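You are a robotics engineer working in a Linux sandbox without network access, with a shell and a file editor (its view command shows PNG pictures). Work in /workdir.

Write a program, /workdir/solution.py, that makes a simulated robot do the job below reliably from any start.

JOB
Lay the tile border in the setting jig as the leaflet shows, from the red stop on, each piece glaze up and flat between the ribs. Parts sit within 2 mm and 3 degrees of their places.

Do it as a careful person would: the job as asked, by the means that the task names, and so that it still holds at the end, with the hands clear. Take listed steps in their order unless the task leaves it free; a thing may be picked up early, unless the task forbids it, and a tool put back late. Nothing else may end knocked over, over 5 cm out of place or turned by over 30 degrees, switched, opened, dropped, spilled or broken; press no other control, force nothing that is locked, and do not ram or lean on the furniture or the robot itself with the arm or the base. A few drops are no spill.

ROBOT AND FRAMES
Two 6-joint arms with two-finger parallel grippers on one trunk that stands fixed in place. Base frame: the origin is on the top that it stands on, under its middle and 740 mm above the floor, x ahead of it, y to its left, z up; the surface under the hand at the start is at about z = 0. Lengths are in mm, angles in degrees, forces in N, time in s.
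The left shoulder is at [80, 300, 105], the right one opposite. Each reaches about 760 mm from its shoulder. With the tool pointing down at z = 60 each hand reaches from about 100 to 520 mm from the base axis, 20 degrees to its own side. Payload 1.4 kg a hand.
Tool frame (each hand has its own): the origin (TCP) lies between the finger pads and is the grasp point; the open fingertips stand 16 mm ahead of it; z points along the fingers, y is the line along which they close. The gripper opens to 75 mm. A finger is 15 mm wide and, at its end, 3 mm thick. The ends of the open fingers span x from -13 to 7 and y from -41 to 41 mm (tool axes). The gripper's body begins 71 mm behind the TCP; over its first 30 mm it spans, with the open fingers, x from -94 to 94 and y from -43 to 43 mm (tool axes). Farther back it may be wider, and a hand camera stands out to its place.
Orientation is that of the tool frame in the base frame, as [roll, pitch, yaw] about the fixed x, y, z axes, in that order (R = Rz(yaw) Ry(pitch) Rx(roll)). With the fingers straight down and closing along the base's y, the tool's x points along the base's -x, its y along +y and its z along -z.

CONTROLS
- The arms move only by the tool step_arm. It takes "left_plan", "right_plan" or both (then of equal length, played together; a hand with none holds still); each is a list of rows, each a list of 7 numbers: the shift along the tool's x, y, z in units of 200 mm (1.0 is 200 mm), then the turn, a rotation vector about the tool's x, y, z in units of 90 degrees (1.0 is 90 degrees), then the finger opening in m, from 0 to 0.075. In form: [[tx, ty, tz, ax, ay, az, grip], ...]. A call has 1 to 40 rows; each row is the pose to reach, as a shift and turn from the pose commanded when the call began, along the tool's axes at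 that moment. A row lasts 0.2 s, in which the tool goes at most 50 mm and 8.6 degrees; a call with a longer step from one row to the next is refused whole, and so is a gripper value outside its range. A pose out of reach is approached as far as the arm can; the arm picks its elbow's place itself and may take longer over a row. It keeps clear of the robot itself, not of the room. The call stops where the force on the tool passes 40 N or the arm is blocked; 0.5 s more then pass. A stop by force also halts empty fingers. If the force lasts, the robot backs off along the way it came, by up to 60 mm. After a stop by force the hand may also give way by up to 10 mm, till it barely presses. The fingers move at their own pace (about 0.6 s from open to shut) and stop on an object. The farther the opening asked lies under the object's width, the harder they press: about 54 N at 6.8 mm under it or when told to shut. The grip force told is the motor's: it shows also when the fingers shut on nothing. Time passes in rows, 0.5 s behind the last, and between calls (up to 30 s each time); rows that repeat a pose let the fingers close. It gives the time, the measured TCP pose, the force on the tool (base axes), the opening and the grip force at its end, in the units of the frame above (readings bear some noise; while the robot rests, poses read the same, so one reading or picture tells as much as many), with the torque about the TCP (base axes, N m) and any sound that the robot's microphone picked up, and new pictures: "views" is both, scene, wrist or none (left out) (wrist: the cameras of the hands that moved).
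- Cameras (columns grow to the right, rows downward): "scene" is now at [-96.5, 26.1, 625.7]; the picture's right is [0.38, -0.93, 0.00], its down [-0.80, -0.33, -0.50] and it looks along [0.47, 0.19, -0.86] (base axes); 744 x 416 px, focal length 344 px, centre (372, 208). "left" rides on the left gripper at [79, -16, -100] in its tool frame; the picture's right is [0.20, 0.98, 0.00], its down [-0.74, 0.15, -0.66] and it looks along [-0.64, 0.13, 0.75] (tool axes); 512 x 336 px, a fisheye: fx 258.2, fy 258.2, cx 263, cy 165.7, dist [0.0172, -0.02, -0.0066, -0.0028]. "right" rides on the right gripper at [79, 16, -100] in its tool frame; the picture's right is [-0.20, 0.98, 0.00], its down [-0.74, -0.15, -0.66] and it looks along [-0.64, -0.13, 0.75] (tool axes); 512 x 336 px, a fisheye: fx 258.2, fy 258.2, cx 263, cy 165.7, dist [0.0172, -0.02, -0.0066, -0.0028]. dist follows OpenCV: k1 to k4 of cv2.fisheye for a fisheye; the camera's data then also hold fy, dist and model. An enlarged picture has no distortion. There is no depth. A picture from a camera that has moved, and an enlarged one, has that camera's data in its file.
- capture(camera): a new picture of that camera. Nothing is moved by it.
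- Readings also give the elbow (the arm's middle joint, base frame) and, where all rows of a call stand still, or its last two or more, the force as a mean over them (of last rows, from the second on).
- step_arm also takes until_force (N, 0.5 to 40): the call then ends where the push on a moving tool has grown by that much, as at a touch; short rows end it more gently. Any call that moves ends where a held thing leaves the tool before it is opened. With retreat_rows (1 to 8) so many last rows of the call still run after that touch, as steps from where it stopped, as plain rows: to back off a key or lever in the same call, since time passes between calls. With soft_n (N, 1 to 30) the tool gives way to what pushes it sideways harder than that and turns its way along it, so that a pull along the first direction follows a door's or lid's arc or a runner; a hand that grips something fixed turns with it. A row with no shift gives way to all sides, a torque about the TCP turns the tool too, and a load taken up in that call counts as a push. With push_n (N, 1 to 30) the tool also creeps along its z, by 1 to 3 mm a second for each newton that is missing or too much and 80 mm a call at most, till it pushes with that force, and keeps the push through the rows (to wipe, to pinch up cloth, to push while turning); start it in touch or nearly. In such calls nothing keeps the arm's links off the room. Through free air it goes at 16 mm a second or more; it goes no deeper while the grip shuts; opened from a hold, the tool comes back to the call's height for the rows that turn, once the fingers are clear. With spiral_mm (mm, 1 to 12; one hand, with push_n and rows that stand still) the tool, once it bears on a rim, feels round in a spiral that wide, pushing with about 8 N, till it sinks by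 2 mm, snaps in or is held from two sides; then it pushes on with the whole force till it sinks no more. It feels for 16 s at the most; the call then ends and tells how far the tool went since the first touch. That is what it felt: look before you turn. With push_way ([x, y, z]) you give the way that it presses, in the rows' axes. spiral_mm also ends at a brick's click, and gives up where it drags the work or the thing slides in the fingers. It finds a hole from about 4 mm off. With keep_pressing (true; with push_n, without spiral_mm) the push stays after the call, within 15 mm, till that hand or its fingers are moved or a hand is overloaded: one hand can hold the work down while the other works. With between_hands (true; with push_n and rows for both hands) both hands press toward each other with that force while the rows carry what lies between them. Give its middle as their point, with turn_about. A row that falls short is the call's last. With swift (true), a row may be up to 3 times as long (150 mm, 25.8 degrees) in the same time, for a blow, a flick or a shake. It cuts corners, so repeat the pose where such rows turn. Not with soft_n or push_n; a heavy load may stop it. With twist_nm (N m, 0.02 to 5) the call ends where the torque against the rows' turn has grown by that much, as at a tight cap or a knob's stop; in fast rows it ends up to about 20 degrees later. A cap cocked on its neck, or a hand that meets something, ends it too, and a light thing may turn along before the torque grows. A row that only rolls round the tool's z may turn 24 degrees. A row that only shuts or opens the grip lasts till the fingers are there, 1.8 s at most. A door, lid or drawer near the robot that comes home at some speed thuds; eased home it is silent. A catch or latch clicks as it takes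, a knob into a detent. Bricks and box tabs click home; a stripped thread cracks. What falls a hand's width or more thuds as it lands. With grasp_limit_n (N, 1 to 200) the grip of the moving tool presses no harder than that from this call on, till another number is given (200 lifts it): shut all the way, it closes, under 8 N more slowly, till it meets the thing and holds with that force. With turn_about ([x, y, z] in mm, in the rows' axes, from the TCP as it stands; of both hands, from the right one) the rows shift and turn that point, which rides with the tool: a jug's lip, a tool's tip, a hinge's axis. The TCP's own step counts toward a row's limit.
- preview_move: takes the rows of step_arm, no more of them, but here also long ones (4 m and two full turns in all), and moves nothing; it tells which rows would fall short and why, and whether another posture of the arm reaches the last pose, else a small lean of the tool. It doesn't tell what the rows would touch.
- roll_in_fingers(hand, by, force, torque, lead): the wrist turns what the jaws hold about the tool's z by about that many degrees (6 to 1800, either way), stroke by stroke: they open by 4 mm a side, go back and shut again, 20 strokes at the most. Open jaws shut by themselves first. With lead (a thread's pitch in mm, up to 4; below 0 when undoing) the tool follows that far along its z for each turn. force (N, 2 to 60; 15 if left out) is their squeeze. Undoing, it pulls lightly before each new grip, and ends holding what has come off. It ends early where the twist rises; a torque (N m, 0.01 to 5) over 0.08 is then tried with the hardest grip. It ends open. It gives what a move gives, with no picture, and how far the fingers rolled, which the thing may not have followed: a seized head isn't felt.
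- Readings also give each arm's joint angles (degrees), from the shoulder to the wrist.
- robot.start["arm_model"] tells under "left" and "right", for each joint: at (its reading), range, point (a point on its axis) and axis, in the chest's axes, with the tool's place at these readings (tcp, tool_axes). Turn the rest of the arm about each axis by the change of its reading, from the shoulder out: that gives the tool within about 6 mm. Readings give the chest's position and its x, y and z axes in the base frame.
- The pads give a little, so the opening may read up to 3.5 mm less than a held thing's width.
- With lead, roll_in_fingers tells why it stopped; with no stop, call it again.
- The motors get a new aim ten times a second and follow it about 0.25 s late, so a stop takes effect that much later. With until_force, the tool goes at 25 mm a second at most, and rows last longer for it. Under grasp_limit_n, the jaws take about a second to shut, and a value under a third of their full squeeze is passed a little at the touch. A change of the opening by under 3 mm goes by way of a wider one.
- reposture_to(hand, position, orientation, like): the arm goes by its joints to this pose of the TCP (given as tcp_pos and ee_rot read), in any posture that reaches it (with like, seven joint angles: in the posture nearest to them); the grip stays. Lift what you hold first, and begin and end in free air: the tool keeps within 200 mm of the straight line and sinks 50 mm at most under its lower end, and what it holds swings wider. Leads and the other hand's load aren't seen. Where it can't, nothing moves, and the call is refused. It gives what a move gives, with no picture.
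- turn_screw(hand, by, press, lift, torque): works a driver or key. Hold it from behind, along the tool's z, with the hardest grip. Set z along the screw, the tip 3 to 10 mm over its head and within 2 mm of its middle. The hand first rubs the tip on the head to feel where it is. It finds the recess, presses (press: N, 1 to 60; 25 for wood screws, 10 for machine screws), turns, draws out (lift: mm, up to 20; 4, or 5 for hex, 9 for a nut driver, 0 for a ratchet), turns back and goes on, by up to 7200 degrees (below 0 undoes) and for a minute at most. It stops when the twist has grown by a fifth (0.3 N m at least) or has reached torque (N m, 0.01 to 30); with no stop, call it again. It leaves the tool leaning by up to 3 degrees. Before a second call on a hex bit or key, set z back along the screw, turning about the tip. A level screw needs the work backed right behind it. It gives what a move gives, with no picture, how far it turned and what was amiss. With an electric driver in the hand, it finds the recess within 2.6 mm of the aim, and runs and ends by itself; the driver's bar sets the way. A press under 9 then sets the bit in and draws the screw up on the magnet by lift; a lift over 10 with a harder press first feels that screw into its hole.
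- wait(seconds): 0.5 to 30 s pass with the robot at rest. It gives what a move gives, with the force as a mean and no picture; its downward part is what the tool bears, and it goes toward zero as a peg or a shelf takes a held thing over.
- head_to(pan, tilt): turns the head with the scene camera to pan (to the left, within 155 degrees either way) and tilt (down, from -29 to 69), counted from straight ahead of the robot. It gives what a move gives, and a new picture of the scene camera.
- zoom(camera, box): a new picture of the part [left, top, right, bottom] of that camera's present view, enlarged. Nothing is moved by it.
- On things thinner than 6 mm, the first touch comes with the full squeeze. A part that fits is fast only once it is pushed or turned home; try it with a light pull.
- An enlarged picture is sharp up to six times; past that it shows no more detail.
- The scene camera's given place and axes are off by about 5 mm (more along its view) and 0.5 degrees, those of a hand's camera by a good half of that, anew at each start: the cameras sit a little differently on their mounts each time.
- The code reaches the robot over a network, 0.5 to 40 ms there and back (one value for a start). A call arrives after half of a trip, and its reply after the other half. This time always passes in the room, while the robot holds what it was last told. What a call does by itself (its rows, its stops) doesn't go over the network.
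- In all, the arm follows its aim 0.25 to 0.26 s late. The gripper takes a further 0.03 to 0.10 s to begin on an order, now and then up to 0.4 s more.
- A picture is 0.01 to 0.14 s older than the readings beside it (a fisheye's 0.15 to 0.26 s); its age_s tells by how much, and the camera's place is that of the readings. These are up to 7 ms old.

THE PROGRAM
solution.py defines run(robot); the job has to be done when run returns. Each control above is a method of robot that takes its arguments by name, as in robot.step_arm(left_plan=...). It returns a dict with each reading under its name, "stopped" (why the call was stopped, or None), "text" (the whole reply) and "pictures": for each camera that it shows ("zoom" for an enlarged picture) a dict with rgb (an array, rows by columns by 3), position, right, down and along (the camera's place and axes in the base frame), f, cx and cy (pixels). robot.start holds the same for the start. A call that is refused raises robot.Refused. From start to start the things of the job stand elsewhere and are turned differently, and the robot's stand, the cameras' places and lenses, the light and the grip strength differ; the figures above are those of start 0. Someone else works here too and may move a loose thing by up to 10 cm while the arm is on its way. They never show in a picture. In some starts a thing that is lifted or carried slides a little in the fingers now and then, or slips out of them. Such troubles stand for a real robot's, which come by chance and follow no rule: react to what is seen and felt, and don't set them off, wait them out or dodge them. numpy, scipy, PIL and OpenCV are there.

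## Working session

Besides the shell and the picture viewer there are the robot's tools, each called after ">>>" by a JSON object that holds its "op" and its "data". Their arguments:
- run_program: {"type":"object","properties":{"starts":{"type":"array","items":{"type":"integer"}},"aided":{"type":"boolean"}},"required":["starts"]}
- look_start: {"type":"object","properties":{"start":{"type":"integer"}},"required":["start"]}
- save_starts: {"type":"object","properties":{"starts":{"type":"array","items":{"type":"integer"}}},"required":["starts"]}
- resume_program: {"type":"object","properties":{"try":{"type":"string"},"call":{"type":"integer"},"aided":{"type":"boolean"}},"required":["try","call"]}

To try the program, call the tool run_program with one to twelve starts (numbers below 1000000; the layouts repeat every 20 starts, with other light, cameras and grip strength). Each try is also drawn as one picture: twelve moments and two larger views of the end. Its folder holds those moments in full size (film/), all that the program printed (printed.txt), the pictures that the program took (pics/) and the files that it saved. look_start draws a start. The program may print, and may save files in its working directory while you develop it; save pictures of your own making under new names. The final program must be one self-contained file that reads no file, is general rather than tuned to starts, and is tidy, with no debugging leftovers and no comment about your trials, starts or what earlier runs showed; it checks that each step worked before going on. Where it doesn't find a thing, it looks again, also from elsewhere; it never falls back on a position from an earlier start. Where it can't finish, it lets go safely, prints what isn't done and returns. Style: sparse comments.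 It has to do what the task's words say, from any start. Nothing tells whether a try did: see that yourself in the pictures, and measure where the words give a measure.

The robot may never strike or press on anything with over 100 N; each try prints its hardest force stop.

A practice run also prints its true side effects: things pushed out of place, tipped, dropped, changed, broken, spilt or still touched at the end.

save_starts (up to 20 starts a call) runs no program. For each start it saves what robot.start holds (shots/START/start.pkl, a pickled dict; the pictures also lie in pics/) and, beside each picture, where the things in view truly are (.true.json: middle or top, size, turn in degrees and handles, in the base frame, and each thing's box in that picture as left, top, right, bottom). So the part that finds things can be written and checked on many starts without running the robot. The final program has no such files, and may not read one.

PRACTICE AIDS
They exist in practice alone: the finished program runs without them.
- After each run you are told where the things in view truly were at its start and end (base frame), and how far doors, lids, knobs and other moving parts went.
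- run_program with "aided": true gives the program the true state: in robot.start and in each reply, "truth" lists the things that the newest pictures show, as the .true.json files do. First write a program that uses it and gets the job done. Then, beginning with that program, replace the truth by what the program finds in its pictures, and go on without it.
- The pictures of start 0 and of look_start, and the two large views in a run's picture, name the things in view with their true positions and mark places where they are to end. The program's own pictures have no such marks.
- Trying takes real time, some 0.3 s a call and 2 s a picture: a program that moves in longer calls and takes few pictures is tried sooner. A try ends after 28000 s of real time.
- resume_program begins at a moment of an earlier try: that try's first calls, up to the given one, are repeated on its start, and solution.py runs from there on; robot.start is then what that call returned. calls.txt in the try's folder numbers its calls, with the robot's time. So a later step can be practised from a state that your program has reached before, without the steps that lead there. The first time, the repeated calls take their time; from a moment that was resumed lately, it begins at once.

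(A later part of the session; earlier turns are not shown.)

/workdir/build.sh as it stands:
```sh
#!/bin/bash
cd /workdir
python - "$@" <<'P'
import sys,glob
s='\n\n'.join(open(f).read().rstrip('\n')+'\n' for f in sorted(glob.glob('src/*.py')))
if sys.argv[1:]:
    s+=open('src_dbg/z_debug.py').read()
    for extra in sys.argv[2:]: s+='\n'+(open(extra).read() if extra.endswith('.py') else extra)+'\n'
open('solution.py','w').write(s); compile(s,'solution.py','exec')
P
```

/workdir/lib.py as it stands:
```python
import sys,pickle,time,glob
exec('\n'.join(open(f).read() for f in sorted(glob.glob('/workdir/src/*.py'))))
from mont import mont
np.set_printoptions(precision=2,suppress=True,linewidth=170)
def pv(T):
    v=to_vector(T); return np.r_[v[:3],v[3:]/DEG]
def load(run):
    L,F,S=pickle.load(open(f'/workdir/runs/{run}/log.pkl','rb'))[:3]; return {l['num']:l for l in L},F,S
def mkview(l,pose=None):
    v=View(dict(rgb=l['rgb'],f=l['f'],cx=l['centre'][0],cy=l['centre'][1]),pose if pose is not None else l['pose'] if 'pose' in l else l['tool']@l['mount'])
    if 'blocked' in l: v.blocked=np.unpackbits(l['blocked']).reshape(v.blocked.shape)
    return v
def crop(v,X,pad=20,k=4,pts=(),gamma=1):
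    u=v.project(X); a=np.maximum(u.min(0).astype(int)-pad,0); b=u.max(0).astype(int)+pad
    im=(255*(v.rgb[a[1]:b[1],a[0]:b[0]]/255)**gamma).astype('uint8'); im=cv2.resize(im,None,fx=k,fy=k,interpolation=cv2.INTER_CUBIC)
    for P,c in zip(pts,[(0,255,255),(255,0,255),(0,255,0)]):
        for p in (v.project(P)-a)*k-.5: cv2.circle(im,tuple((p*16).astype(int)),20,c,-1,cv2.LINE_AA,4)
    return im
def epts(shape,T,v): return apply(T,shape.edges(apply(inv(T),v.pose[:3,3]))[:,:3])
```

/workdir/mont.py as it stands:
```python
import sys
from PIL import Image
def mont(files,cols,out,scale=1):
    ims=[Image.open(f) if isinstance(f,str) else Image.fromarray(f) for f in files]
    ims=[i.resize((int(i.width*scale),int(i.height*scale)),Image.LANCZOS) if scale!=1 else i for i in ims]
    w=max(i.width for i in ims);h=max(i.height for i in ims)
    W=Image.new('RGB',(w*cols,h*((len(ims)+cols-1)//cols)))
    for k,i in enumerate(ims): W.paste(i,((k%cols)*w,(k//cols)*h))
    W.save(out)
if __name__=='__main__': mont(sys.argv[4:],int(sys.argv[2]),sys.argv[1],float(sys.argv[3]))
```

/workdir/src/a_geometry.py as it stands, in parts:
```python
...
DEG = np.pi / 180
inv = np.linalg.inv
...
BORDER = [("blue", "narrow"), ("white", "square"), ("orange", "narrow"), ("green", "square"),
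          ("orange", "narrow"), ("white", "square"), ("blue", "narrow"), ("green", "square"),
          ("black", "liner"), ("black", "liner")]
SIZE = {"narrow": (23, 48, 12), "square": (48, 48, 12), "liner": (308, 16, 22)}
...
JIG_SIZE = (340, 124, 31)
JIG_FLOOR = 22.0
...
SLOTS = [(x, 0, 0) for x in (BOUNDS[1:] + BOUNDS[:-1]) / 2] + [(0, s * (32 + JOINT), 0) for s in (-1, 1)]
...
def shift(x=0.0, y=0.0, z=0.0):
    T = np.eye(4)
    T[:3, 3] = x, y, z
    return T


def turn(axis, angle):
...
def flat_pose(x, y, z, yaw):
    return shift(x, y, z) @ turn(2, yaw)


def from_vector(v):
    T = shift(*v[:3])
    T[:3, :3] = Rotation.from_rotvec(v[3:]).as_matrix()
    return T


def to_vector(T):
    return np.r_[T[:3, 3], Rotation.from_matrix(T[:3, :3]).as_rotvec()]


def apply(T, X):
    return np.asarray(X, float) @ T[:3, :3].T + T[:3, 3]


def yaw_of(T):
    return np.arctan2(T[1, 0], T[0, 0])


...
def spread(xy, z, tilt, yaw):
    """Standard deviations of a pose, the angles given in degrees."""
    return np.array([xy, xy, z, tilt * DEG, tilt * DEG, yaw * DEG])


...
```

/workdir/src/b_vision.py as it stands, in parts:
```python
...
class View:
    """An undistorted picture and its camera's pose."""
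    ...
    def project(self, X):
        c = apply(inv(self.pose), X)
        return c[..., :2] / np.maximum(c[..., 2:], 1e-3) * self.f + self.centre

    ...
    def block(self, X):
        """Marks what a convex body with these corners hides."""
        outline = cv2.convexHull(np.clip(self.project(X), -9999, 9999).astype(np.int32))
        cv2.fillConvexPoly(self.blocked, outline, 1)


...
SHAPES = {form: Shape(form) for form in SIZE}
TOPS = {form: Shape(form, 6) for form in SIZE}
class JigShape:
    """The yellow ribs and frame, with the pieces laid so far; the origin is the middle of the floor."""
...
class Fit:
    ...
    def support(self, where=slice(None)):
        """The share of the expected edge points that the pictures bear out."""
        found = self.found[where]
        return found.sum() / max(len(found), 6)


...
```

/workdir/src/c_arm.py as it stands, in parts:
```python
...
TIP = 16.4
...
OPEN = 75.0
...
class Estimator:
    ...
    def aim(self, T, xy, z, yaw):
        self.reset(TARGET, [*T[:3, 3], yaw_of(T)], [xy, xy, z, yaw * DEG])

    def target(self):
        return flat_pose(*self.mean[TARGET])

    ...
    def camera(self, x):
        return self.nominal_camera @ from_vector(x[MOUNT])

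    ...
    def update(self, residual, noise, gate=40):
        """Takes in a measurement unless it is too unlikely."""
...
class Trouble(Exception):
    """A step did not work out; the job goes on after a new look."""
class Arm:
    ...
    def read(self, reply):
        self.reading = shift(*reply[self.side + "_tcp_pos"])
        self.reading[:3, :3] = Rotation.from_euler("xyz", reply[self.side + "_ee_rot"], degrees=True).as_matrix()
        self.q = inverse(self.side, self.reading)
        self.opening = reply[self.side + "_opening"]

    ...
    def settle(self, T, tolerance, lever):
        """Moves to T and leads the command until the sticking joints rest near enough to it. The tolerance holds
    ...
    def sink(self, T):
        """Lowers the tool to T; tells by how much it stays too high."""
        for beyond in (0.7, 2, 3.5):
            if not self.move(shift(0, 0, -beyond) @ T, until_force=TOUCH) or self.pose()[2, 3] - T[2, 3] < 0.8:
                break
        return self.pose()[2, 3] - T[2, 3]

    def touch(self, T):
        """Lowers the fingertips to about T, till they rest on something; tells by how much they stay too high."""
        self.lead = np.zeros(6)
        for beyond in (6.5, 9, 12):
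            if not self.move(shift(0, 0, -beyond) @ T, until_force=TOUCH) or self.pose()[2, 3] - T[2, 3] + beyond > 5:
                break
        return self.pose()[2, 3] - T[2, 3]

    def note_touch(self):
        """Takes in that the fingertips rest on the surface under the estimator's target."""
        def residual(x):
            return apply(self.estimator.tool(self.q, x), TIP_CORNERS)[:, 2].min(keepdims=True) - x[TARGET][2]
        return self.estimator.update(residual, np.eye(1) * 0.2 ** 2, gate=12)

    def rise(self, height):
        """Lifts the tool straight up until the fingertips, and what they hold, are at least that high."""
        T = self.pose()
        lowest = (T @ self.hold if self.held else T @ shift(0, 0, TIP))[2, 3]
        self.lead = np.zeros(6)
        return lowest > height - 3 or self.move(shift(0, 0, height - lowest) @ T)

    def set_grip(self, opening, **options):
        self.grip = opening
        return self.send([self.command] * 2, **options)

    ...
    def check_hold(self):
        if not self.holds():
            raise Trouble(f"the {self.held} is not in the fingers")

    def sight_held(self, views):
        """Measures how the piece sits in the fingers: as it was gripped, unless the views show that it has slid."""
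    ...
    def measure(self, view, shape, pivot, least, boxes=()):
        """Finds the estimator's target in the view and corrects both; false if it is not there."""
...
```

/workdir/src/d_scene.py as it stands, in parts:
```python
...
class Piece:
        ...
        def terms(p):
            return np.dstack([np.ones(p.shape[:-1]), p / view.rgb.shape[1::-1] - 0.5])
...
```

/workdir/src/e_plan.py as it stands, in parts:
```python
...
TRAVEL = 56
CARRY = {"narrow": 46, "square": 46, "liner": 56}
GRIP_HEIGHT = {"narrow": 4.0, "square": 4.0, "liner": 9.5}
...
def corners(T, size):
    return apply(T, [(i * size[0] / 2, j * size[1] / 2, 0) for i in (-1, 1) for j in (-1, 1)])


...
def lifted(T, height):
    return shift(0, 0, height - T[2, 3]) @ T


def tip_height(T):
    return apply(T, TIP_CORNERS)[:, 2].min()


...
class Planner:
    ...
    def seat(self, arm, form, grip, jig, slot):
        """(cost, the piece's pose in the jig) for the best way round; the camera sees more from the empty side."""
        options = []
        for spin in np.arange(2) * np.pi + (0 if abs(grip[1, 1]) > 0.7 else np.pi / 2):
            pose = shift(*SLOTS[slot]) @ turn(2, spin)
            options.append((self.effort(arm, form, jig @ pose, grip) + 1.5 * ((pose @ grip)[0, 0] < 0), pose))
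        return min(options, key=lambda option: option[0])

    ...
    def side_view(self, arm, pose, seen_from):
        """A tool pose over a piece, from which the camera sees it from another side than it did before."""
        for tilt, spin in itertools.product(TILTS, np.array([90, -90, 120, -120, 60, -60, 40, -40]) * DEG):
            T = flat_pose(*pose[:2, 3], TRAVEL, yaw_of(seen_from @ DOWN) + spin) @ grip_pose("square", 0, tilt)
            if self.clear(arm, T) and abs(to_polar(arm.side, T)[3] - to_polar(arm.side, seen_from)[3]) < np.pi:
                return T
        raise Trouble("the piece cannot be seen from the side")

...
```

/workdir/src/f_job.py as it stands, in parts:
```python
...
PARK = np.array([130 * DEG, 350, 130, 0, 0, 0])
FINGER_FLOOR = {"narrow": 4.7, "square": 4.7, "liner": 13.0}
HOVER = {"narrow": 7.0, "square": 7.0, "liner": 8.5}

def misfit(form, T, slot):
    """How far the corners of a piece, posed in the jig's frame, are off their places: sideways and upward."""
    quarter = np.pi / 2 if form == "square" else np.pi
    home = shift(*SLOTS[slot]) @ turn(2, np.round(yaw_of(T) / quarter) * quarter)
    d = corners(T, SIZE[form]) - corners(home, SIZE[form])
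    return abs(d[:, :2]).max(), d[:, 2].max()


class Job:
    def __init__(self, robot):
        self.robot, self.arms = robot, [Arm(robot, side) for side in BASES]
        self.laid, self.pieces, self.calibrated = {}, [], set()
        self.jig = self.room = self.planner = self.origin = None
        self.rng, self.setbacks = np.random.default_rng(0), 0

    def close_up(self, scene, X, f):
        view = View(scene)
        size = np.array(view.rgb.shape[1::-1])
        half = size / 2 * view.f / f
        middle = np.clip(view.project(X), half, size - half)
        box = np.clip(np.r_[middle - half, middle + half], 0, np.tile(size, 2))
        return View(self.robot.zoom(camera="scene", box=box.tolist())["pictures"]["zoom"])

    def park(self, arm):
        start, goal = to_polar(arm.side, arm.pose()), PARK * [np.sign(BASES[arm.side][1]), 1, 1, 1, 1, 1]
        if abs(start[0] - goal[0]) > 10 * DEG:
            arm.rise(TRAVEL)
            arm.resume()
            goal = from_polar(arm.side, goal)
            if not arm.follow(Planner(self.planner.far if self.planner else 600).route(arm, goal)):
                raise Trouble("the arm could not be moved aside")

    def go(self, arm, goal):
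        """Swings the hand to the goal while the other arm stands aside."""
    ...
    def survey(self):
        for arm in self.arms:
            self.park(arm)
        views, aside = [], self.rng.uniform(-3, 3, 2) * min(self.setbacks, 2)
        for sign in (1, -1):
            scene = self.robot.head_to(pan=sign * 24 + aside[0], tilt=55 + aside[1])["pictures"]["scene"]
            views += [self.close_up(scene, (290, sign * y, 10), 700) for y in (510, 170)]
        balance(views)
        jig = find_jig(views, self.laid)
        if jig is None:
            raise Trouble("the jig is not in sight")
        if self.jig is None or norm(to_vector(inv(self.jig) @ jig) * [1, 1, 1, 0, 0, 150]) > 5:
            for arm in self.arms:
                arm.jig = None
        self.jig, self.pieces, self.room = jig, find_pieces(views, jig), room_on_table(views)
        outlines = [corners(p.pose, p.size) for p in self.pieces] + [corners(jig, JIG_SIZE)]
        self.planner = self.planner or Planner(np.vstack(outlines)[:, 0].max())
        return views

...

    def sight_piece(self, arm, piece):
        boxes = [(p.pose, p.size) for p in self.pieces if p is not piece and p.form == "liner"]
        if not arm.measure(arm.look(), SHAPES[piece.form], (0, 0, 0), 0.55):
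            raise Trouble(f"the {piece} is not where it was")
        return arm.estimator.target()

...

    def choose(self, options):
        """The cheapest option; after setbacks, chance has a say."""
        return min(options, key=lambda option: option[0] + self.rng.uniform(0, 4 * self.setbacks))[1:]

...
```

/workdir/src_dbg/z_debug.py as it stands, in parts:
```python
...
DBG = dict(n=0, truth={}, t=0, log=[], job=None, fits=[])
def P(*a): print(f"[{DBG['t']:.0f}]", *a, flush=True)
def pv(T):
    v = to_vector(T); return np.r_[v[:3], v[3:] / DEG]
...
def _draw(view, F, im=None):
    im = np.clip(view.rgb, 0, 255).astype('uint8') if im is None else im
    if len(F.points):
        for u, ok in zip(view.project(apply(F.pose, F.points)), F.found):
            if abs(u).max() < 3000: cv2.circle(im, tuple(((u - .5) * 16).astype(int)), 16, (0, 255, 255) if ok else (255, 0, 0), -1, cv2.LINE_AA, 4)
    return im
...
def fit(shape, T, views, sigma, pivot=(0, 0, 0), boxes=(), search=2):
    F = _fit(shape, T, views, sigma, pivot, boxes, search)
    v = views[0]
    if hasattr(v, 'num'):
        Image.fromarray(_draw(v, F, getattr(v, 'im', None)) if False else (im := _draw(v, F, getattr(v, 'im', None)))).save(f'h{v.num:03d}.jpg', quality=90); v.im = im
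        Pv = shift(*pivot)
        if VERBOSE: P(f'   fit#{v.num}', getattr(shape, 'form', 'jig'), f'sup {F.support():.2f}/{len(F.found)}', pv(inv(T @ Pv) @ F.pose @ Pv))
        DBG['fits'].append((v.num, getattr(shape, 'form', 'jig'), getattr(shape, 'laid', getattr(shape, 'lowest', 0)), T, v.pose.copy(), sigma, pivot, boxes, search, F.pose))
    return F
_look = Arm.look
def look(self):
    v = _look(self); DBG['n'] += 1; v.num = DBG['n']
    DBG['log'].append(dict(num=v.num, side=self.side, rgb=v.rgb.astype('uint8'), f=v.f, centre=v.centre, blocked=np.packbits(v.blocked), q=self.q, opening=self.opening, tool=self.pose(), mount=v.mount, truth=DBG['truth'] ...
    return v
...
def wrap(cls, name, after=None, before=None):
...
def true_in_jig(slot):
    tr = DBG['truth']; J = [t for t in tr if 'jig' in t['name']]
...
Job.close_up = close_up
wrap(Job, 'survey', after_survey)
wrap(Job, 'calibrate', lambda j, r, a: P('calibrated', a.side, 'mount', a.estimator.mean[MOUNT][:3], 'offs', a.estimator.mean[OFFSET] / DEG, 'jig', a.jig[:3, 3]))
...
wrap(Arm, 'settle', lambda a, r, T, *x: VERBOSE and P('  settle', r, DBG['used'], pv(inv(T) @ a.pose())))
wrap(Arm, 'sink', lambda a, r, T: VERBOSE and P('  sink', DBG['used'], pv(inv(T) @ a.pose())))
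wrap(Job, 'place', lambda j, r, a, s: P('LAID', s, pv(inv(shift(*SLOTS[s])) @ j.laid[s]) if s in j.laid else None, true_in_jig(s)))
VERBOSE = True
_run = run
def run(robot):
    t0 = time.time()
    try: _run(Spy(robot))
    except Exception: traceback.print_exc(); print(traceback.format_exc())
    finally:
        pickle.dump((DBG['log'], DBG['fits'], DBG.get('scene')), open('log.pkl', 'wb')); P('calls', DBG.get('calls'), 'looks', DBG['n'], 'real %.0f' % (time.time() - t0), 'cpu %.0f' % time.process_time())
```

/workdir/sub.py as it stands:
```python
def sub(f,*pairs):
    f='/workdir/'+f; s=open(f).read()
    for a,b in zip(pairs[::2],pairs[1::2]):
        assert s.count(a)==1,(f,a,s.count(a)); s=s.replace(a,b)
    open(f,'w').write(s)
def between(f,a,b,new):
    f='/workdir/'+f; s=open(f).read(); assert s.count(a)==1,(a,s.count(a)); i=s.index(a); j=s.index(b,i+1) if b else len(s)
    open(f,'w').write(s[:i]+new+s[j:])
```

```bash
cd /workdir && python - <<'E'
exec(open('sub.py').read())
between('src/f_job.py','FINGER_FLOOR = ','def misfit','''FINGER_FLOOR = {"narrow": 5.5, "square": 5.5, "liner": 13.0}


''')
between('src/f_job.py','    def close_up(','    def park(','''    def close_up(self, middle, half):
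        """An enlarged part of the head camera's view, given by its middle and half its size in pixels."""
        size = np.array(self.scene.rgb.shape[1::-1])
        middle = np.clip(middle, half, size - half)
        box = np.clip(np.r_[middle - half, middle + half], 0, np.tile(size, 2))
        return View(self.robot.zoom(camera="scene", box=box.tolist())["pictures"]["zoom"])

    def turn_head(self, pan, tilt=55):
        self.scene = View(self.robot.head_to(pan=float(pan), tilt=float(tilt))["pictures"]["scene"])

    def face_jig(self):
        self.turn_head(np.clip(np.arctan2(self.jig[1, 3], self.jig[0, 3]) / DEG, -24, 24))

    def view_jig(self):
        pixels = self.scene.project(corners(self.jig, np.add(JIG_SIZE, 30)))
        return self.close_up((pixels.min(0) + pixels.max(0)) / 2, np.ptp(pixels, axis=0) / 2)

''')
sub('src/f_job.py','''            scene = self.robot.head_to(pan=sign * 24 + aside[0], tilt=55 + aside[1])["pictures"]["scene"]
            views += [self.close_up(scene, (290, sign * y, 10), 700) for y in (510, 170)]
''','''            self.turn_head(sign * 24 + aside[0], 55 + aside[1])
            half = np.array(self.scene.rgb.shape[1::-1]) / 2 * self.scene.f / 700
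            views += [self.close_up(self.scene.project((290, sign * y, 10)), half) for y in (510, 170)]
''','self.jig = self.room = self.planner = self.origin = None','self.jig = self.room = self.planner = self.origin = self.scene = None')
between('src/f_job.py','    def sight_piece(','    def choose(','''    def sight_piece(self, arm, piece, touching=False):
        view = arm.look()
        if touching and not arm.note_touch():
            raise Trouble(f"the fingers met something beside the {piece}")
        if not arm.measure(view, SHAPES[piece.form], (0, 0, 0), 0.55):
            raise Trouble(f"the {piece} is not where it was")
        return arm.estimator.target()

    def pick(self, arm, piece, grip):
        """Takes a loose piece. The fingertips first feel for the surface beside it, since one picture gives no depth."""
        arm.grip = OPEN
        self.go(arm, lifted(piece.pose, TRAVEL - GRIP_HEIGHT[piece.form]) @ grip)
        arm.estimator.aim(piece.pose, 7, 2, 3)
        floor = shift(0, 0, -GRIP_HEIGHT[piece.form]) @ self.sight_piece(arm, piece) @ grip
        arm.grip = piece.size[1] + 8
        if not arm.settle(shift(0, 0, piece.size[2] + 6) @ floor, 1.2, 20) or arm.touch(floor) > 7:
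            raise Trouble(f"the fingers met something beside the {piece}")
        self.origin = self.sight_piece(arm, piece, touching=True)
        self.grasp(arm, piece, self.origin, grip)
        self.pieces.remove(piece)

    def grasp(self, arm, piece, pose, grip):
        if not arm.settle(shift(0, 0, 0.7) @ pose @ grip, 0.8, 40):
            raise Trouble(f"the fingers met something beside the {piece}")
        slip = to_vector(inv(arm.pose()) @ pose @ grip) * [1, 0, 1, 0, 1, 0]
        arm.held, arm.hold = piece, from_vector(slip) @ inv(grip)
        arm.first_hold = arm.hold
        arm.set_grip(0, grasp_limit_n=45)
        arm.check_hold()

    def release(self, arm, height):
        """Opens the fingers a little and draws them up to that height."""
        opening, arm.held = arm.held.size[1] + 7, None
        arm.set_grip(opening)
        arm.rise(height)
        arm.grip = OPEN

    def put_down(self, arm, pose):
        piece = arm.held
        arm.rise(CARRY[piece.form])
        self.go(arm, lifted(pose, CARRY[piece.form]) @ inv(arm.hold))
        arm.check_hold()
        arm.sight_held([arm.look()])
        goal = pose @ inv(arm.hold)
        if arm.settle(shift(0, 0, 14) @ goal, 1.5, piece.size[0] / 2):
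            arm.sink(goal)
        arm.check_hold()
        piece.pose = flat_pose(*(arm.pose() @ arm.hold)[:2, 3], pose[2, 3], yaw_of(arm.pose() @ arm.hold))
        self.release(arm, TRAVEL)
        self.pieces.append(piece)

    def sight_jig(self, arm, slot, view, hiding):
        """Measures the jig near the slot; hiding is the box of the piece that is not yet laid."""
        guesses = [(self.jig, 8, 2)] if arm.jig is None else [(arm.jig, 1.5, 0.5), (arm.jig, 8, 2)]
        for jig, xy, yaw in guesses:
            arm.estimator.aim(jig, xy, 0.5, yaw)
            if arm.measure(view, JigShape(self.laid), SLOTS[slot], 0.6, [hiding]):
                arm.jig = arm.estimator.target()
                return
        raise Trouble("the jig is not where it was")

    def overview(self, arm, hiding):
        """The head camera's view of the jig, posed in the arm's terms."""
        view = self.view_jig()
        arm.block(view)
        result = fit(JigShape(self.laid), self.jig, [view], spread(4, 2, 0.4, 1.5),
                     boxes=[(self.jig @ inv(arm.jig) @ hiding[0], hiding[1])])
        view.pose = arm.jig @ inv(result.pose) @ view.pose
        return [view] if result.support() > 0.6 else []

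    def inspect(self, arm, slot):
        """Measures the jig and the held piece together; a liner's ends show only to the head camera."""
        arm.check_hold()
        views = [arm.look()]
        arm.sight_held(views)
        hiding = arm.pose() @ arm.hold @ shift(0, 0, -1), np.add(arm.held.size, 2)
        self.sight_jig(arm, slot, views[0], hiding)
        if arm.held.form == "liner":
            views += self.overview(arm, (arm.pose() @ arm.hold @ shift(0, 0, -1), hiding[1]))
        arm.sight_held(views)
        return inv(arm.jig) @ arm.pose() @ arm.hold

    def insert(self, arm, slot, seat):
        """Brings the held piece down between the ribs; true if it got there and may be let go."""
        def goal(height):
            return arm.jig @ shift(0, 0, height) @ seat @ inv(arm.hold)

        lever = arm.held.size[0] / 2 + 10
        if not arm.settle(goal(15), 1.0, lever):
            return False
        self.inspect(arm, slot)
        if not (arm.settle(goal(15), 1.0, lever) and arm.settle(goal(8), 0.4, lever)):
            return False
        return arm.sink(goal(max(1.0, FINGER_FLOOR[arm.held.form] - tip_height(inv(arm.hold))))) < 2

    def examine(self, arm, slot, form, pose):
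        """Measures a piece that was let go at about that pose in the jig's frame, from two sides."""
        views = []
        for _ in range(2):
            if views:
                arm.rise(TRAVEL)
                self.go(arm, self.planner.side_view(arm, arm.jig @ pose, arm.pose()))
            views.append(arm.look())
            self.sight_jig(arm, slot, views[-1], (arm.jig @ pose, np.add(SIZE[form], 4)))
            views[-1].pose = inv(arm.jig) @ views[-1].pose
        sigma = np.array([2, 1.2, 2, 4 * DEG, 0.8 * DEG, 0.4 * DEG]) if form == "liner" else spread(1.5, 1.5, 5, 2)
        result = fit(TOPS[form], pose, views, sigma, boxes=[(T, SIZE[BORDER[k][1]]) for k, T in self.laid.items()])
        if result.support() < 0.6:
            raise Trouble(f"the {form} is not in its place")
        return result.pose

    def place(self, arm, slot):
        piece = arm.held
        arm.rise(CARRY[piece.form])
        arm.check_hold()
        cost, seat = self.planner.seat(arm, piece.form, inv(arm.hold), self.jig, slot)
        if cost == np.inf:
            raise Trouble("the slot is out of reach")
        if piece.form == "liner":
            self.face_jig()
        self.go(arm, lifted((self.jig if arm.jig is None else arm.jig) @ seat, CARRY[piece.form]) @ inv(arm.hold))
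        self.inspect(arm, slot)
        for attempt in range(8):
            if not self.insert(arm, slot, seat):
                continue
            grip = inv(arm.hold)
            self.release(arm, JIG_FLOOR + piece.size[2] + 8)
            arm.set_grip(OPEN)
            pose = self.examine(arm, slot, piece.form, seat)
            aside, up = misfit(piece.form, pose, slot)
            if aside < 1.8 and up < 2:
                self.laid[slot] = flat_pose(*pose[:2, 3], 0, yaw_of(pose))
                return
            self.regrasp(arm, piece, arm.jig @ pose, grip)
        raise Trouble(f"the {piece} does not go into its place")

    def regrasp(self, arm, piece, pose, grip):
        """Takes up a piece that sits on a rib."""
        arm.grip = piece.size[1] + 8
        level = flat_pose(*pose[:3, 3], yaw_of(pose))
        lean = from_vector(np.r_[0, 0, 0, grip[:3, 1] * (grip[:3, 1] @ to_vector(inv(level) @ pose)[3:])])
        goal = level @ grip
        goal = shift(0, 0, max(GRIP_HEIGHT[piece.form] + pose[2, 3], JIG_FLOOR + FINGER_FLOOR[piece.form]) - tip_height(goal)) @ goal
        self.go(arm, shift(0, 0, TRAVEL - tip_height(goal)) @ goal)
        arm.settle(shift(0, 0, piece.size[2] + 2) @ goal, 1.2, 20)
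        self.grasp(arm, piece, level @ lean, inv(level @ lean) @ goal)

''')
sub('src/e_plan.py',"pose = shift(*SLOTS[slot]) @ turn(2, spin)","pose = shift(*np.multiply(SLOTS[slot], (0.998, 0.99, 1))) @ turn(2, spin)")
sub('src_dbg/z_debug.py',"wrap(Arm, 'sink'","""wrap(Arm, 'touch', lambda a, r, T: P('  touch %.1f' % r, DBG['used']))
wrap(Job, 'examine', lambda j, r, a, s, f, p: P('  EXAMINE', pv(inv(shift(*SLOTS[s]) @ turn(2, np.round(yaw_of(r) / (np.pi / 2)) * np.pi / 2)) @ r), np.array(misfit(f, r, s)), true_in_jig(s)))
wrap(Arm, 'sink'""",
"""    v = views[0]
    if hasattr(v, 'num'):
        Image.fromarray(_draw(v, F, getattr(v, 'im', None)) if False else (im := _draw(v, F, getattr(v, 'im', None)))).save(f'h{v.num:03d}.jpg', quality=90); v.im = im
""","""    v = views[0]
    if hasattr(v, 'num'):
        for w in views:
            w.ims = getattr(w, 'ims', {}); w.ims[getattr(shape, 'form', 'jig')] = (w.project(apply(F.pose, F.points)) if len(F.points) else [], F.found)
            im = np.clip(w.rgb, 0, 255).astype('uint8'); im[w.blocked > 0, 2] |= 64
            for U, found in w.ims.values():
                for u, ok in zip(U, found):
                    if abs(u).max() < 3000: cv2.circle(im, tuple(((u - .5) * 16).astype(int)), 14, (0, 255, 255) if ok else (255, 0, 0), -1, cv2.LINE_AA, 4)
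            Image.fromarray(im).save(f'h{w.num:03d}.jpg', quality=90)
""","T, v.pose.copy(), sigma, pivot, boxes, search, F.pose))","T, [(w.num, w.pose.copy()) for w in views], sigma, pivot, boxes, search, F.pose))",
"wrap(Job, 'survey'","""_vj = Job.view_jig
def view_jig(self):
    v = _vj(self); DBG['n'] += 1; v.num = DBG['n']; DBG['scene'][-1].update(num=v.num, blocked=v.blocked); return v
Job.view_jig = view_jig
wrap(Job, 'survey'""",
"""def P(*a): print(f"[{DBG['t']:.0f}]", *a, flush=True)""","""def P(*a):
    with open('dbg.txt', 'a') as f: print(f"[{DBG['t']:.0f}]", *a, file=f)""",
"traceback.print_exc(); print(traceback.format_exc())","print(traceback.format_exc()[-900:]); P(traceback.format_exc())",
"VERBOSE = True","""VERBOSE = True
_Tinit = Trouble.__init__
Trouble.__init__ = lambda self, *a: (P('TROUBLE', *a, 'call', DBG.get('calls'), 'pic', DBG['n']), _Tinit(self, *a))[1]""")
E
./build.sh dbg && python -c "import solution"
```

```text
(no output)
```

>>> {"op": "run_program", "data": {"starts": [0,9], "aided": true}}

```text
start 0: the program ran to its end; ended at 1392 s after 823 calls; force stops 0; side effects: none; picture: runs/017_start0/film.png
truly, at the start (base frame, mm): setting jig middle [270.0, 210.0, 16.0], turned -90.0 degrees; blue narrow tile middle [176.0, 543.0, 10.0], turned 31.0 degrees; white square tile middle [271.0, 617.0, 10.0], turned -117.0 degrees; orange narrow tile middle [371.0, -56.0, 10.0], turned -89.0 degrees; green square tile middle [179.0, 635.0, 10.0], turned 26.0 degrees; orange narrow tile middle [366.0, 526.0, 10.0], turned -92.0 degrees; white square tile middle [171.0, -54.0, 10.0], turned -94.0 degrees; blue narrow tile middle [301.0, -54.0, 10.0], turned -87.0 degrees; green square tile middle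 [271.0, 531.0, 10.0], turned -91.0 degrees; black pencil liner middle [269.0, -131.0, 15.0], turned -1.0 degrees; black pencil liner middle [268.0, -185.0, 15.0], turned -1.0 degrees; tile border leaflet middle [590.0, 255.0, 133.0], turned -91.0 degrees; red t-shirt middle [570.0, -181.0, 34.0]; grey trim tray middle [270.0, -119.0, 7.0], turned -91.0 degrees; white narrow tile middle [237.0, -58.0, 10.0], turned -1.0 degrees; grey tile tray middle [271.0, 581.0, 7.0], turned -90.0 degrees
truly, at the end (base frame, mm): setting jig middle [270.0, 210.0, 16.0], turned -90.0 degrees; blue narrow tile middle [270.0, 353.0, 28.0], turned 90.0 degrees; white square tile middle [270.0, 314.0, 28.0], turned -180.0 degrees; orange narrow tile middle [270.0, 197.0, 28.0], turned -90.0 degrees; green square tile middle [270.0, 80.0, 28.0], turned -90.0 degrees; orange narrow tile middle [270.0, 274.0, 28.0], turned -90.0 degrees; white square tile middle [270.0, 158.0, 28.0], turned -179.0 degrees; blue narrow tile middle [270.0, 119.0, 28.0], turned -90.0 degrees; green square tile middle [270.0, 235.0, 28.0], turned 0.0 degrees; black pencil liner middle [234.0, 211.0, 33.0], turned -90.0 degrees; black pencil liner middle [306.0, 210.0, 33.0], turned -90.0 degrees
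Looking again: the black liner does not go into its place.
Looking again: there is no clear way for the hand.
Looking again: there is no clear way for the hand.
Not laid: []

start 9: the program ran to its end; ended at 2483 s after 1560 calls; force stops 0; side effects: none; picture: runs/017_start9/film.png
truly, at the start (base frame, mm): setting jig middle [382.0, 190.0, 16.0], turned 28.0 degrees; blue narrow tile middle [279.0, 502.0, 10.0], turned -88.0 degrees; white square tile middle [397.0, 615.0, 10.0], turned 70.0 degrees; orange narrow tile middle [475.0, -46.0, 10.0], turned -88.0 degrees; green square tile middle [282.0, 602.0, 10.0], turned -86.0 degrees; orange narrow tile middle [472.0, 481.0, 10.0], turned -68.0 degrees; white square tile middle [275.0, -49.0, 10.0], turned -93.0 degrees; blue narrow tile middle [405.0, -46.0, 10.0], turned -86.0 degrees; green square tile middle [374.0, 504.0, 10.0], turned -92.0 degrees; black pencil liner middle [375.0, -123.0, 15.0], turned 0.0 degrees; black pencil liner middle [375.0, -177.0, 15.0], turned 0.0 degrees; grey tile tray middle [376.0, 554.0, 7.0], turned -91.0 degrees; grey trim tray middle [375.0, -111.0, 7.0], turned -90.0 degrees; white narrow tile middle [341.0, -51.0, 10.0], turned 0.0 degrees; grey square tile middle [472.0, 597.0, 10.0], turned -94.0 degrees; red t-shirt middle [670.0, -181.0, 34.0]
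truly, at the end (base frame, mm): setting jig middle [382.0, 190.0, 16.0], turned 28.0 degrees; blue narrow tile middle [257.0, 123.0, 28.0], turned 28.0 degrees; white square tile middle [428.0, 215.0, 28.0], turned 28.0 degrees; orange narrow tile middle [394.0, 197.0, 28.0], turned 28.0 degrees; green square tile middle [496.0, 252.0, 28.0], turned -62.0 degrees; orange narrow tile middle [325.0, 160.0, 28.0], turned 28.0 degrees; white square tile middle [290.0, 141.0, 28.0], turned -152.0 degrees; blue narrow tile middle [462.0, 234.0, 28.0], turned 28.0 degrees; green square tile middle [359.0, 178.0, 28.0], turned -152.0 degrees; black pencil liner middle [396.0, 62.0, 8.0], turned -166.0 degrees; black pencil liner middle [375.0, -177.0, 15.0], turned 0.0 degrees; white narrow tile middle [342.0, -51.0, 10.0], turned 0.0 degrees; grey trim tray middle [375.0, -111.0, 7.0], turned -90.0 degrees; tile border leaflet middle [683.0, 173.0, 133.0], turned -91.0 degrees; red t-shirt middle [670.0, -181.0, 34.0]; grey tile tray middle [376.0, 554.0, 7.0], turned -91.0 degrees
Looking again: the white square is not where it was.
Looking again: the green square is not in the fingers.
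Looking again: the black liner does not go into its place.
Looking again: the black liner does not go into its place.
Looking again: the black liner does not go into its place.
Looking again: the black liner does not go into its place.
Looking again: the black liner does not go into its place.
Looking again: the black liner does not go into its place.
Traceback (most recent call last):
  File "solution.py", line 1424, in run
    try: _run(Spy(robot))
         ~~~~^^^^^^^^^^^^
  File "solution.py", line 1326, in run
    job.work()
    ~~~~~~~~^^
  File "solution.py", line 1319, in work
    self.let_go()
    ~~~~~~~~~~~^^
  File "solution.py", line 1297, in let_go
    self.put_down(arm, self.origin)
    ~~~~~~~~~~~~~^^^^^^^^^^^^^^^^^^
  File "solution.py", line 1383, in g
    c0 = DBG.get('calls', 0); r = f(self, *a, **k); DBG['used'] = DBG.get('calls', 0) - c0
                                  ~^^^^^^^^^^^^^^^
  File "solution.py", line 1164, in put_down
    self.go(arm, lifted(pose, CARRY[piece.form]) @ inv(arm.hold))
    ~~~~~~~^^^^^^^^^^^^^^^^^^^^^^^^^^^^^^^^^^^^^^^^^^^^^^^^^^^^^^
  File "solution.py", line 1082, in go
    raise Trouble("the hand met something on its way")
<run_path>.Trouble: the hand met something on its way
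```

```bash
cd /workdir; grep -E "EXAMINE|TROUBLE|PICK|PUT|touch|STOPPED|SOUND|calls" runs/017_start0/dbg.txt | cut -c1-170 | head -70
```

```text
[134] PICK call 48 left blue narrow [171.   545.38   4.  ] spin 0 tilt 0
[160]   touch 0.9 1
[193]   EXAMINE [ 0.84  0.36 -0.76  0.16  0.42 -0.04] [ 0.86 -0.61] TRUE blue narrow tile [-0.6  0. ] z[22.0, 34.0] tilt 0
[193] PICK call 82 left white square [266.34 621.03   4.  ] spin 90 tilt 0
[208]   touch 1.3 1
[245]   EXAMINE [ 0.28 -0.3   0.3  -0.81  0.07  0.01] [0.3  0.67] TRUE white square tile [-0.5  0. ] z[22.0, 34.0] tilt 0
[245] PICK call 116 left orange narrow [362.45 530.96   4.  ] spin 0 tilt 0
[255]   touch 1.0 1
[292]   EXAMINE [-0.03  0.5  -1.02  0.44  0.82 -0.42] [ 0.58 -0.67] TRUE orange narrow tile [-0.4  0. ] z[22.0, 34.0] tilt 0
[292] PICK call 147 left green square [267.1  535.42   4.  ] spin 0 tilt 0
[302]   touch 0.6 1
[336]   EXAMINE [ 0.15  0.44 -0.16 -0.18  0.04 -0.16] [ 0.51 -0.08] TRUE green square tile [-0.3  0. ] z[22.0, 34.0] tilt 0
[336] PICK call 177 left orange narrow [370.91 -51.79   4.  ] spin 180 tilt 16
[348]   touch 1.3 1
[378]   EXAMINE [ 0.12 -0.17 -0.33 -0.24 -3.87  0.7 ] [0.44 0.56] TRUE orange narrow tile [-0.2  0. ] z[22.0, 34.0] tilt 0
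[378] PICK call 204 left white square [170.35 -50.45   4.  ] spin -90 tilt 0
[389]   touch 0.9 1
[426]   EXAMINE [-0.11 -0.14  0.05  0.28  0.63  0.54] [0.37 0.43] TRUE white square tile [-0.1  0. ] z[22.0, 34.0] tilt 0
[426] PICK call 236 left blue narrow [300.24 -50.59   4.  ] spin 180 tilt 8
[437]   touch 1.0 1
[470]   EXAMINE [ 0.63  0.55 -0.92  0.21  0.87 -0.19] [ 0.71 -0.66] TRUE blue narrow tile [-0.  0.] z[22.0, 34.0] tilt 0
[470] PICK call 266 left green square [174.21 639.17   4.  ] spin 0 tilt 0
[484]   touch 0.4 1
[519]   EXAMINE [ 0.65 -0.15 -0.63 -0.27  0.95 -0.06] [ 0.68 -0.12] TRUE green square tile [0.1 0. ] z[22.0, 34.0] tilt 0
[519] PICK call 296 left black liner [ 268.34 -126.52    4.  ] spin 0 tilt 8
[535]   touch 2.2 1
[640]   EXAMINE [-0.08 -0.24  1.41  0.45  0.28 -0.21] [0.81 2.22] TRUE black pencil liner [0.  0.4] z[22.0, 44.0] tilt 0
[708]   EXAMINE [-0.49  0.    1.89 -0.9   0.25 -0.21] [0.59 2.69] TRUE black pencil liner [0.  0.4] z[22.0, 44.0] tilt 0
[748]   EXAMINE [-0.85  0.13  2.53 -0.25  0.24 -0.06] [0.86 3.22] TRUE black pencil liner [0.  0.4] z[22.0, 44.0] tilt 0
[759] TROUBLE the black liner does not go into its place call 470 pic 86
[759] PUT call 470 [ 275.79 -129.98    5.38]
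[807] PICK call 494 left black liner [ 268.07 -128.85    4.  ] spin 0 tilt 8
[845]   touch 1.9 1
[951]   EXAMINE [ 0.   -0.16  0.47 -0.61  0.19 -0.2 ] [0.69 1.06] TRUE black pencil liner [ 0.  -0.6] z[22.0, 44.0] tilt 0
[951] PICK call 583 left black liner [ 266.92 -180.78    4.  ] spin 0 tilt 24
[968]   touch 3.3 1
[979] TROUBLE there is no clear way for the hand call 598 pic 105
[979] PUT call 598 [ 266.78 -183.39    6.81]
[1020] PICK call 620 left black liner [ 267.17 -181.96    4.  ] spin 0 tilt 24
[1054]   touch 2.7 1
[1065] TROUBLE there is no clear way for the hand call 635 pic 108
[1065] PUT call 635 [ 267.05 -184.47    6.31]
[1106] PICK call 654 left black liner [ 267.1  -182.66    4.  ] spin 0 tilt 24
[1144]   touch 2.5 1
[1204]   EXAMINE [-0.    0.54  2.22 -0.72  0.07 -0.02] [0.6  2.52] TRUE black pencil liner [0.  0.6] z[22.0, 44.0] tilt 0
[1249]   EXAMINE [ 0.    0.56  2.38 -0.77  0.23 -0.03] [0.65 3.1 ] TRUE black pencil liner [0.  0.6] z[22.0, 44.0] tilt 0
[1289]   EXAMINE [ 0.    0.52  2.49 -0.7   0.07 -0.05] [0.67 2.78] TRUE black pencil liner [0.  0.6] z[22.0, 44.0] tilt 0
[1325]   EXAMINE [-0.    0.67  2.7  -1.21  0.1   0.09] [0.92 3.15] TRUE black pencil liner [0.  0.6] z[22.0, 44.0] tilt 0
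[1382]   EXAMINE [-0.   -0.37  0.48  1.93 -0.05  0.08] [0.58 0.88] TRUE black pencil liner [0.  0.6] z[22.0, 44.0] tilt 0
[1392] calls 823 looks 135 real 2560 cpu 190
```

```bash
cd /workdir && grep -E "EXAMINE|TROUBLE|PICK|PUT|STOPPED|SOUND|calls" runs/017_start9/dbg.txt | cut -c1-170 | head -50
```

```text
[143] PICK call 49 left blue narrow [273.27 500.14   4.  ] spin 0 tilt 0
[209]   EXAMINE [-0.5   0.44  0.19  0.31  0.06  0.25] [0.61 0.33] TRUE blue narrow tile [ 0.11 -1.36] z[22.0, 34.0] tilt 0
[209] PICK call 83 left white square [271.28 -46.5    4.  ] spin 0 tilt 0
[213] TROUBLE the white square is not where it was call 85 pic 19
[230] PICK call 94 left white square [247.49 -65.55   4.  ] spin -90 tilt 0
[296]   EXAMINE [ 0.39  3.    1.14  3.92  0.19 -0.89] [3.43 2.87] TRUE white square tile [ 2.38 -0.6 ] z[22.0, 38.0] tilt 5
[338]   EXAMINE [ 0.45 -0.53  0.    0.4  -0.13  0.22] [0.62 0.23] TRUE white square tile [-0.32 -1.43] z[22.0, 34.0] tilt 0
[338] PICK call 155 left orange narrow [466.44 481.26   4.  ] spin 180 tilt 0
[382]   EXAMINE [ 0.21  0.11  0.23 -0.05 -0.41  0.34] [0.35 0.33] TRUE orange narrow tile [-0.28 -0.61] z[22.0, 34.0] tilt 0
[382] PICK call 184 left green square [369.05 503.86   4.  ] spin 90 tilt 0
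[432]   EXAMINE [-0.03 -0.5  -0.02 -0.23  0.   -0.11] [0.54 0.08] TRUE green square tile [-0.24  0.2 ] z[22.0, 34.0] tilt 0
[446] PICK call 225 right orange narrow [470.53 -43.5    4.  ] spin 0 tilt 16
[487] PUT call 235 [170.  60.   0.]
[502] PICK call 243 left orange narrow [169.73  60.38   0.  ] spin 180 tilt 0
[574]   EXAMINE [-0.41 -0.01  0.17 -0.41  0.08  0.14] [0.46 0.36] TRUE orange narrow tile [ 0.21 -0.34] z[22.0, 34.0] tilt 0
[574] PICK call 282 left white square [390.87 613.33   4.  ] spin 0 tilt 8
[619]   EXAMINE [-0.32  0.11  0.13  0.03  0.5   0.04] [0.34 0.35] TRUE white square tile [0.25 0.48] z[22.0, 34.0] tilt 0
[619] PICK call 309 left blue narrow [399.69 -43.32   4.  ] spin 180 tilt 16
[670]   EXAMINE [-0.22 -0.29 -0.8  -0.19 -0.4  -0.07] [ 0.3  -0.64] TRUE blue narrow tile [0.29 1.29] z[22.0, 34.0] tilt 0
[670] PICK call 344 left green square [276.6  600.99   4.  ] spin 90 tilt 8
[693] STOPPED step_arm 356 stopped in row 6 (left hand): the held thing left the tool; the commanded pose is now the measured one
[693] TROUBLE the green square is not in the fingers call 356 pic 63
[704] PICK call 366 left green square [276.04 598.52   4.  ] spin 0 tilt 8
[765]   EXAMINE [-0.07  0.37 -0.23  0.01 -0.44  0.2 ] [ 0.45 -0.05] TRUE green square tile [-0.14  1.22] z[22.0, 34.0] tilt 0
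[765] PICK call 399 left black liner [ 371.65 -120.17    4.  ] spin 180 tilt 24
[828]   EXAMINE [ 0.    0.1   2.74  0.29  0.63 -0.3 ] [0.92 4.48] TRUE black pencil liner [0.46 0.05] z[22.0, 44.0] tilt 0
[906]   EXAMINE [ 0.   -0.1   1.7   1.04  0.57 -0.4 ] [1.15 3.4 ] TRUE black pencil liner [0.46 0.05] z[22.0, 44.0] tilt 0
[977]   EXAMINE [ 0.   -0.22  1.98  1.36  0.73 -0.31] [1.03 4.16] TRUE black pencil liner [0.46 0.05] z[22.0, 44.0] tilt 0
[1027] TROUBLE the black liner does not go into its place call 595 pic 95
[1027] PUT call 595 [ 371.64 -123.26    5.86]
[1062] PICK call 614 left black liner [ 372.05 -119.72    4.  ] spin 180 tilt 24
[1154]   EXAMINE [ 0.   -0.32  2.    1.62  0.79 -0.31] [1.12 4.37] TRUE black pencil liner [0.46 0.05] z[22.0, 44.0] tilt 0
[1225]   EXAMINE [-0.   -0.36  1.78  1.78  0.67 -0.24] [0.99 3.84] TRUE black pencil liner [0.46 0.05] z[22.0, 44.0] tilt 0
[1279] TROUBLE the black liner does not go into its place call 764 pic 120
[1279] PUT call 764 [ 371.95 -122.93    5.61]
[1336] PICK call 793 right black liner [ 372.74 -122.2     4.  ] spin 0 tilt 8
[1376] PUT call 804 [155.  40.   0.]
[1396] PICK call 816 left black liner [154.53  41.11   0.  ] spin 180 tilt 0
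[1472]   EXAMINE [-1.04  0.02  5.24 -1.63  0.56 -0.31] [1.1  6.96] TRUE black pencil liner [ 2.69 -0.01] z[22.0, 51.0] tilt 1
[1516]   EXAMINE [ 3.98 -0.47  2.14  0.3  -0.02  0.16] [4.   2.25] TRUE black pencil liner [0.46 0.05] z[22.0, 44.0] tilt 0
[1569]   EXAMINE [ 0.89 -1.09  4.71  0.21 -0.07  0.09] [1.35 4.93] TRUE black pencil liner [-0.01 -0.84] z[22.0, 44.0] tilt 0
[1604]   EXAMINE [ 1.61  0.36  1.13 -1.94 -0.43 -0.05] [1.62 2.57] TRUE black pencil liner [-0.01 -0.84] z[22.0, 44.0] tilt 0
[1663] TROUBLE the black liner does not go into its place call 1001 pic 152
[1663] PUT call 1001 [144.47  53.12  -0.83]
[1698] PICK call 1022 left black liner [147.62  50.83   0.  ] spin 180 tilt 8
[1772]   EXAMINE [ 2.96 -0.25  2.14 -0.29 -0.28  0.19] [2.99 2.93] TRUE black pencil liner [0.46 0.05] z[22.0, 44.0] tilt 0
[1856]   EXAMINE [ 0.32  0.21  1.13 -1.1  -0.49 -0.01] [0.33 2.61] TRUE black pencil liner [0.46 0.05] z[22.0, 44.0] tilt 0
[1895]   EXAMINE [ 3.08 -0.21  1.44  0.35 -0.25  0.08] [3.1  2.16] TRUE black pencil liner [-0.43  0.52] z[22.0, 44.0] tilt 0
[1944]   EXAMINE [ 4.59 -0.39  2.39  0.22 -0.3   0.05] [4.6  3.21] TRUE black pencil liner [0.46 0.05] z[22.0, 44.0] tilt 0
[1958] TROUBLE the black liner does not go into its place call 1195 pic 181
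```

```bash
cd /workdir && awk '/PICK call 296/{f=1} f{print} /EXAMINE/{if(f)exit}' runs/017_start0/dbg.txt | cut -c1-150 | head -70
```

```text
[519] PICK call 296 left black liner [ 268.34 -126.52    4.  ] spin 0 tilt 8
[529]    fit#61 liner sup 0.71/97 [-5.39  4.16 -0.64 -0.02 -0.05 -0.08]
[532]   settle True 2 [-1.34 -0.07  0.8   0.25 -0.01 -0.02]
[535]   touch 2.2 1
[535]    fit#62 liner sup 0.73/51 [ 0.   -0.85 -0.06  0.01 -0.05  0.2 ]
[538]   settle True 2 [-0.66  0.52 -0.16 -0.2  -0.11 -0.11]
[540] grasped 15.5 hold [0.56 0.   0.85 0.   0.11 0.  ]
[556]    fit#63 liner sup 0.80/44 [-0.    0.22  0.04 -0.08  0.05 -0.13]
[556]    fit#63 liner sup 0.98/43 [ 0.    0.74  0.87 -0.09 -2.82 -0.65]
[556]    fit#63 jig sup 0.89/200 [ 0.34 -0.35  0.2  -0.14 -0.07  0.04]
[556]    fit#64 jig sup 0.88/145 [ 0.16 -0.46  1.01 -0.41  0.23 -0.19]
[556]    fit#63 liner sup 0.82/125 [-0.67 -0.47 -0.45  0.11  3.28  0.59]
[556]    fit#63 liner sup 0.80/126 [-6.23  0.48 -0.73  2.57  3.92  0.65]
[556]   inspect [ 2.69 -0.05 31.39  0.26 -0.36 -0.26] tips 10.0 TRUE black pencil liner [-2.   0.4] z[52.0, 77.0] tilt 1
[562]   settle True 3 [-0.68  0.58  0.91  0.15 -0.33 -0.08]
[562]    fit#65 liner sup 0.98/43 [-0.    0.05 -0.04  0.1   0.2   0.02]
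[562]    fit#65 liner sup 0.95/43 [-0.    0.17 -0.43  0.4   0.9   0.14]
[562]    fit#65 jig sup 0.86/191 [ 0.63 -0.24 -0.12 -0.17  0.06 -0.22]
[562]    fit#66 jig sup 0.83/117 [ 0.21 -0.71  1.21 -0.35  0.18 -0.18]
[562]    fit#65 liner sup 0.69/120 [-3.81 -0.54  0.15  0.19  3.32  0.59]
[562]    fit#65 liner sup 0.78/123 [-0.58 -0.59 -0.01 -0.2   3.47  0.59]
[562]   inspect [-1.9  -0.09 14.61 -0.08 -0.24  0.34] tips 9.6 TRUE black pencil liner [-1.   0.4] z[35.0, 60.0] tilt 1
[566]   settle True 2 [-0.08  0.08  0.07  0.17 -0.06 -0.02]
[571]   settle True 4 [0.39 0.03 0.35 0.05 0.13 0.09]
[574]   sink 3 [ 0.7  -1.46 -1.98  0.44  0.14  0.08]
[576]   settle True 1 [-0.34 -0.13 -0.42 -0.05  0.12  0.09]
[576]    fit#67 liner sup 0.84/43 [-0.   -0.72 -0.07  0.07  0.28  0.05]
[576]    fit#67 liner sup 0.98/43 [-0.    0.16 -0.49  0.43  0.17  0.06]
[576]    fit#67 jig sup 0.84/177 [-0.5   0.29  0.27 -0.09  0.02  0.2 ]
[576]    fit#68 jig sup 0.84/116 [ 0.29 -0.75  1.43 -0.26  0.17 -0.28]
[576]    fit#67 liner sup 0.79/123 [-0.59 -0.67  0.26 -0.12  2.91  0.5 ]
[576]    fit#67 liner sup 0.80/123 [-0.61 -0.69  0.32 -0.37  2.99  0.51]
[576]   inspect [ 3.02 -0.14 14.96  0.19 -0.13 -0.34] tips 9.8 TRUE black pencil liner [-3.   0.4] z[35.0, 61.0] tilt 1
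[578]   settle True 1 [-0.09 -0.65 -1.58  0.2   0.1   0.02]
[592]   settle True 12 [ 2.61 -2.15 -2.47  0.42  0.42 -0.18]
[596]   sink 3 [ 3.1  -2.04 -5.6   0.58  0.81  0.02]
[604]   settle True 7 [-0.6   0.21  0.17  0.03 -0.29 -0.09]
[604]    fit#69 liner sup 0.93/44 [ 0.    0.02 -0.04  0.1   0.07  0.11]
[604]    fit#69 liner sup 0.95/44 [ 0.    0.11 -0.39  0.33  0.45  0.16]
[604]    fit#69 jig sup 0.84/178 [ 1.04 -0.21 -0.29 -0.04  0.09 -0.15]
[604]    fit#70 jig sup 0.85/120 [ 0.26 -0.52  0.96 -0.38  0.21 -0.16]
[604]    fit#69 liner sup 0.64/119 [-4.26 -0.56  0.53  0.15  2.8   0.59]
[604]    fit#69 liner sup 0.57/123 [-3.81 -1.22 -0.7   0.78  0.91  1.66]
[604]   inspect [-1.88 -0.3  15.05  0.21 -0.39  0.39] tips 9.7 TRUE black pencil liner [-1.   0.4] z[35.0, 61.0] tilt 1
[608]   settle True 2 [-0.84 -0.42  0.5   0.14  0.08  0.09]
[614]   settle True 5 [-0.15 -0.4   0.03 -0.24  0.07 -0.  ]
[617]   sink 3 [ 0.46 -1.71 -2.14  0.14  0.08  0.09]
[619]   settle True 1 [ 0.47 -0.55  0.82 -0.24  0.08 -0.  ]
[619]    fit#71 liner sup 0.98/43 [-0.    0.03 -0.04  0.11  0.02  0.11]
[619]    fit#71 liner sup 0.95/44 [-0.    0.11 -0.43  0.36  0.3   0.15]
[619]    fit#71 jig sup 0.83/168 [-0.21 -0.04 -0.24 -0.02  0.13  0.02]
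[619]    fit#72 jig sup 0.85/120 [ 0.31 -0.6   1.19 -0.34  0.2  -0.23]
[619]    fit#71 liner sup 0.77/120 [-0.54 -1.06 -0.14 -0.82  2.42  0.51]
[619]    fit#71 liner sup 0.74/144 [-5.31  1.14 -7.9   0.47  2.89  0.57]
[619]   inspect [ 2.87 -1.37 13.81 -0.73 -0.27 -0.17] tips 10.2 TRUE black pencil liner [-2.   1.4] z[34.0, 60.0] tilt 1
[622]   settle True 2 [ 0.47  0.07 -0.26 -0.14 -0.07 -0.01]
[626]   settle True 3 [ 0.25 -0.38 -0.11 -0.05 -0.07  0.09]
[628]   sink 2 [-0.45 -0.38  0.24  0.23  0.23  0.09]
[633]    fit#73 jig sup 0.90/170 [-0.39 -0.26  0.23 -0.26  0.03 -0.04]
[640]    fit#74 jig sup 0.82/131 [ 0.27 -0.01 -0.14  0.13 -0.06  0.  ]
[640]    fit#73 liner sup 0.88/76 [-0.08  0.11  1.41  0.45  0.28 -0.21]
[640]   EXAMINE [-0.08 -0.24  1.41  0.45  0.28 -0.21] [0.81 2.22] TRUE black pencil liner [0.  0.4] z[22.0, 44.0] tilt 0
```

```bash
cd /workdir/runs/017_start0 && python -c "
from PIL import Image; print(Image.open('h066.jpg').size)"; python ../../mont.py /workdir/v/m.png 3 1 h061.jpg h062.jpg h063.jpg h073.jpg h074.jpg; python ../../mont.py /workdir/v/m2.png 1 2 h066.jpg
```

```text
(744, 416)
```

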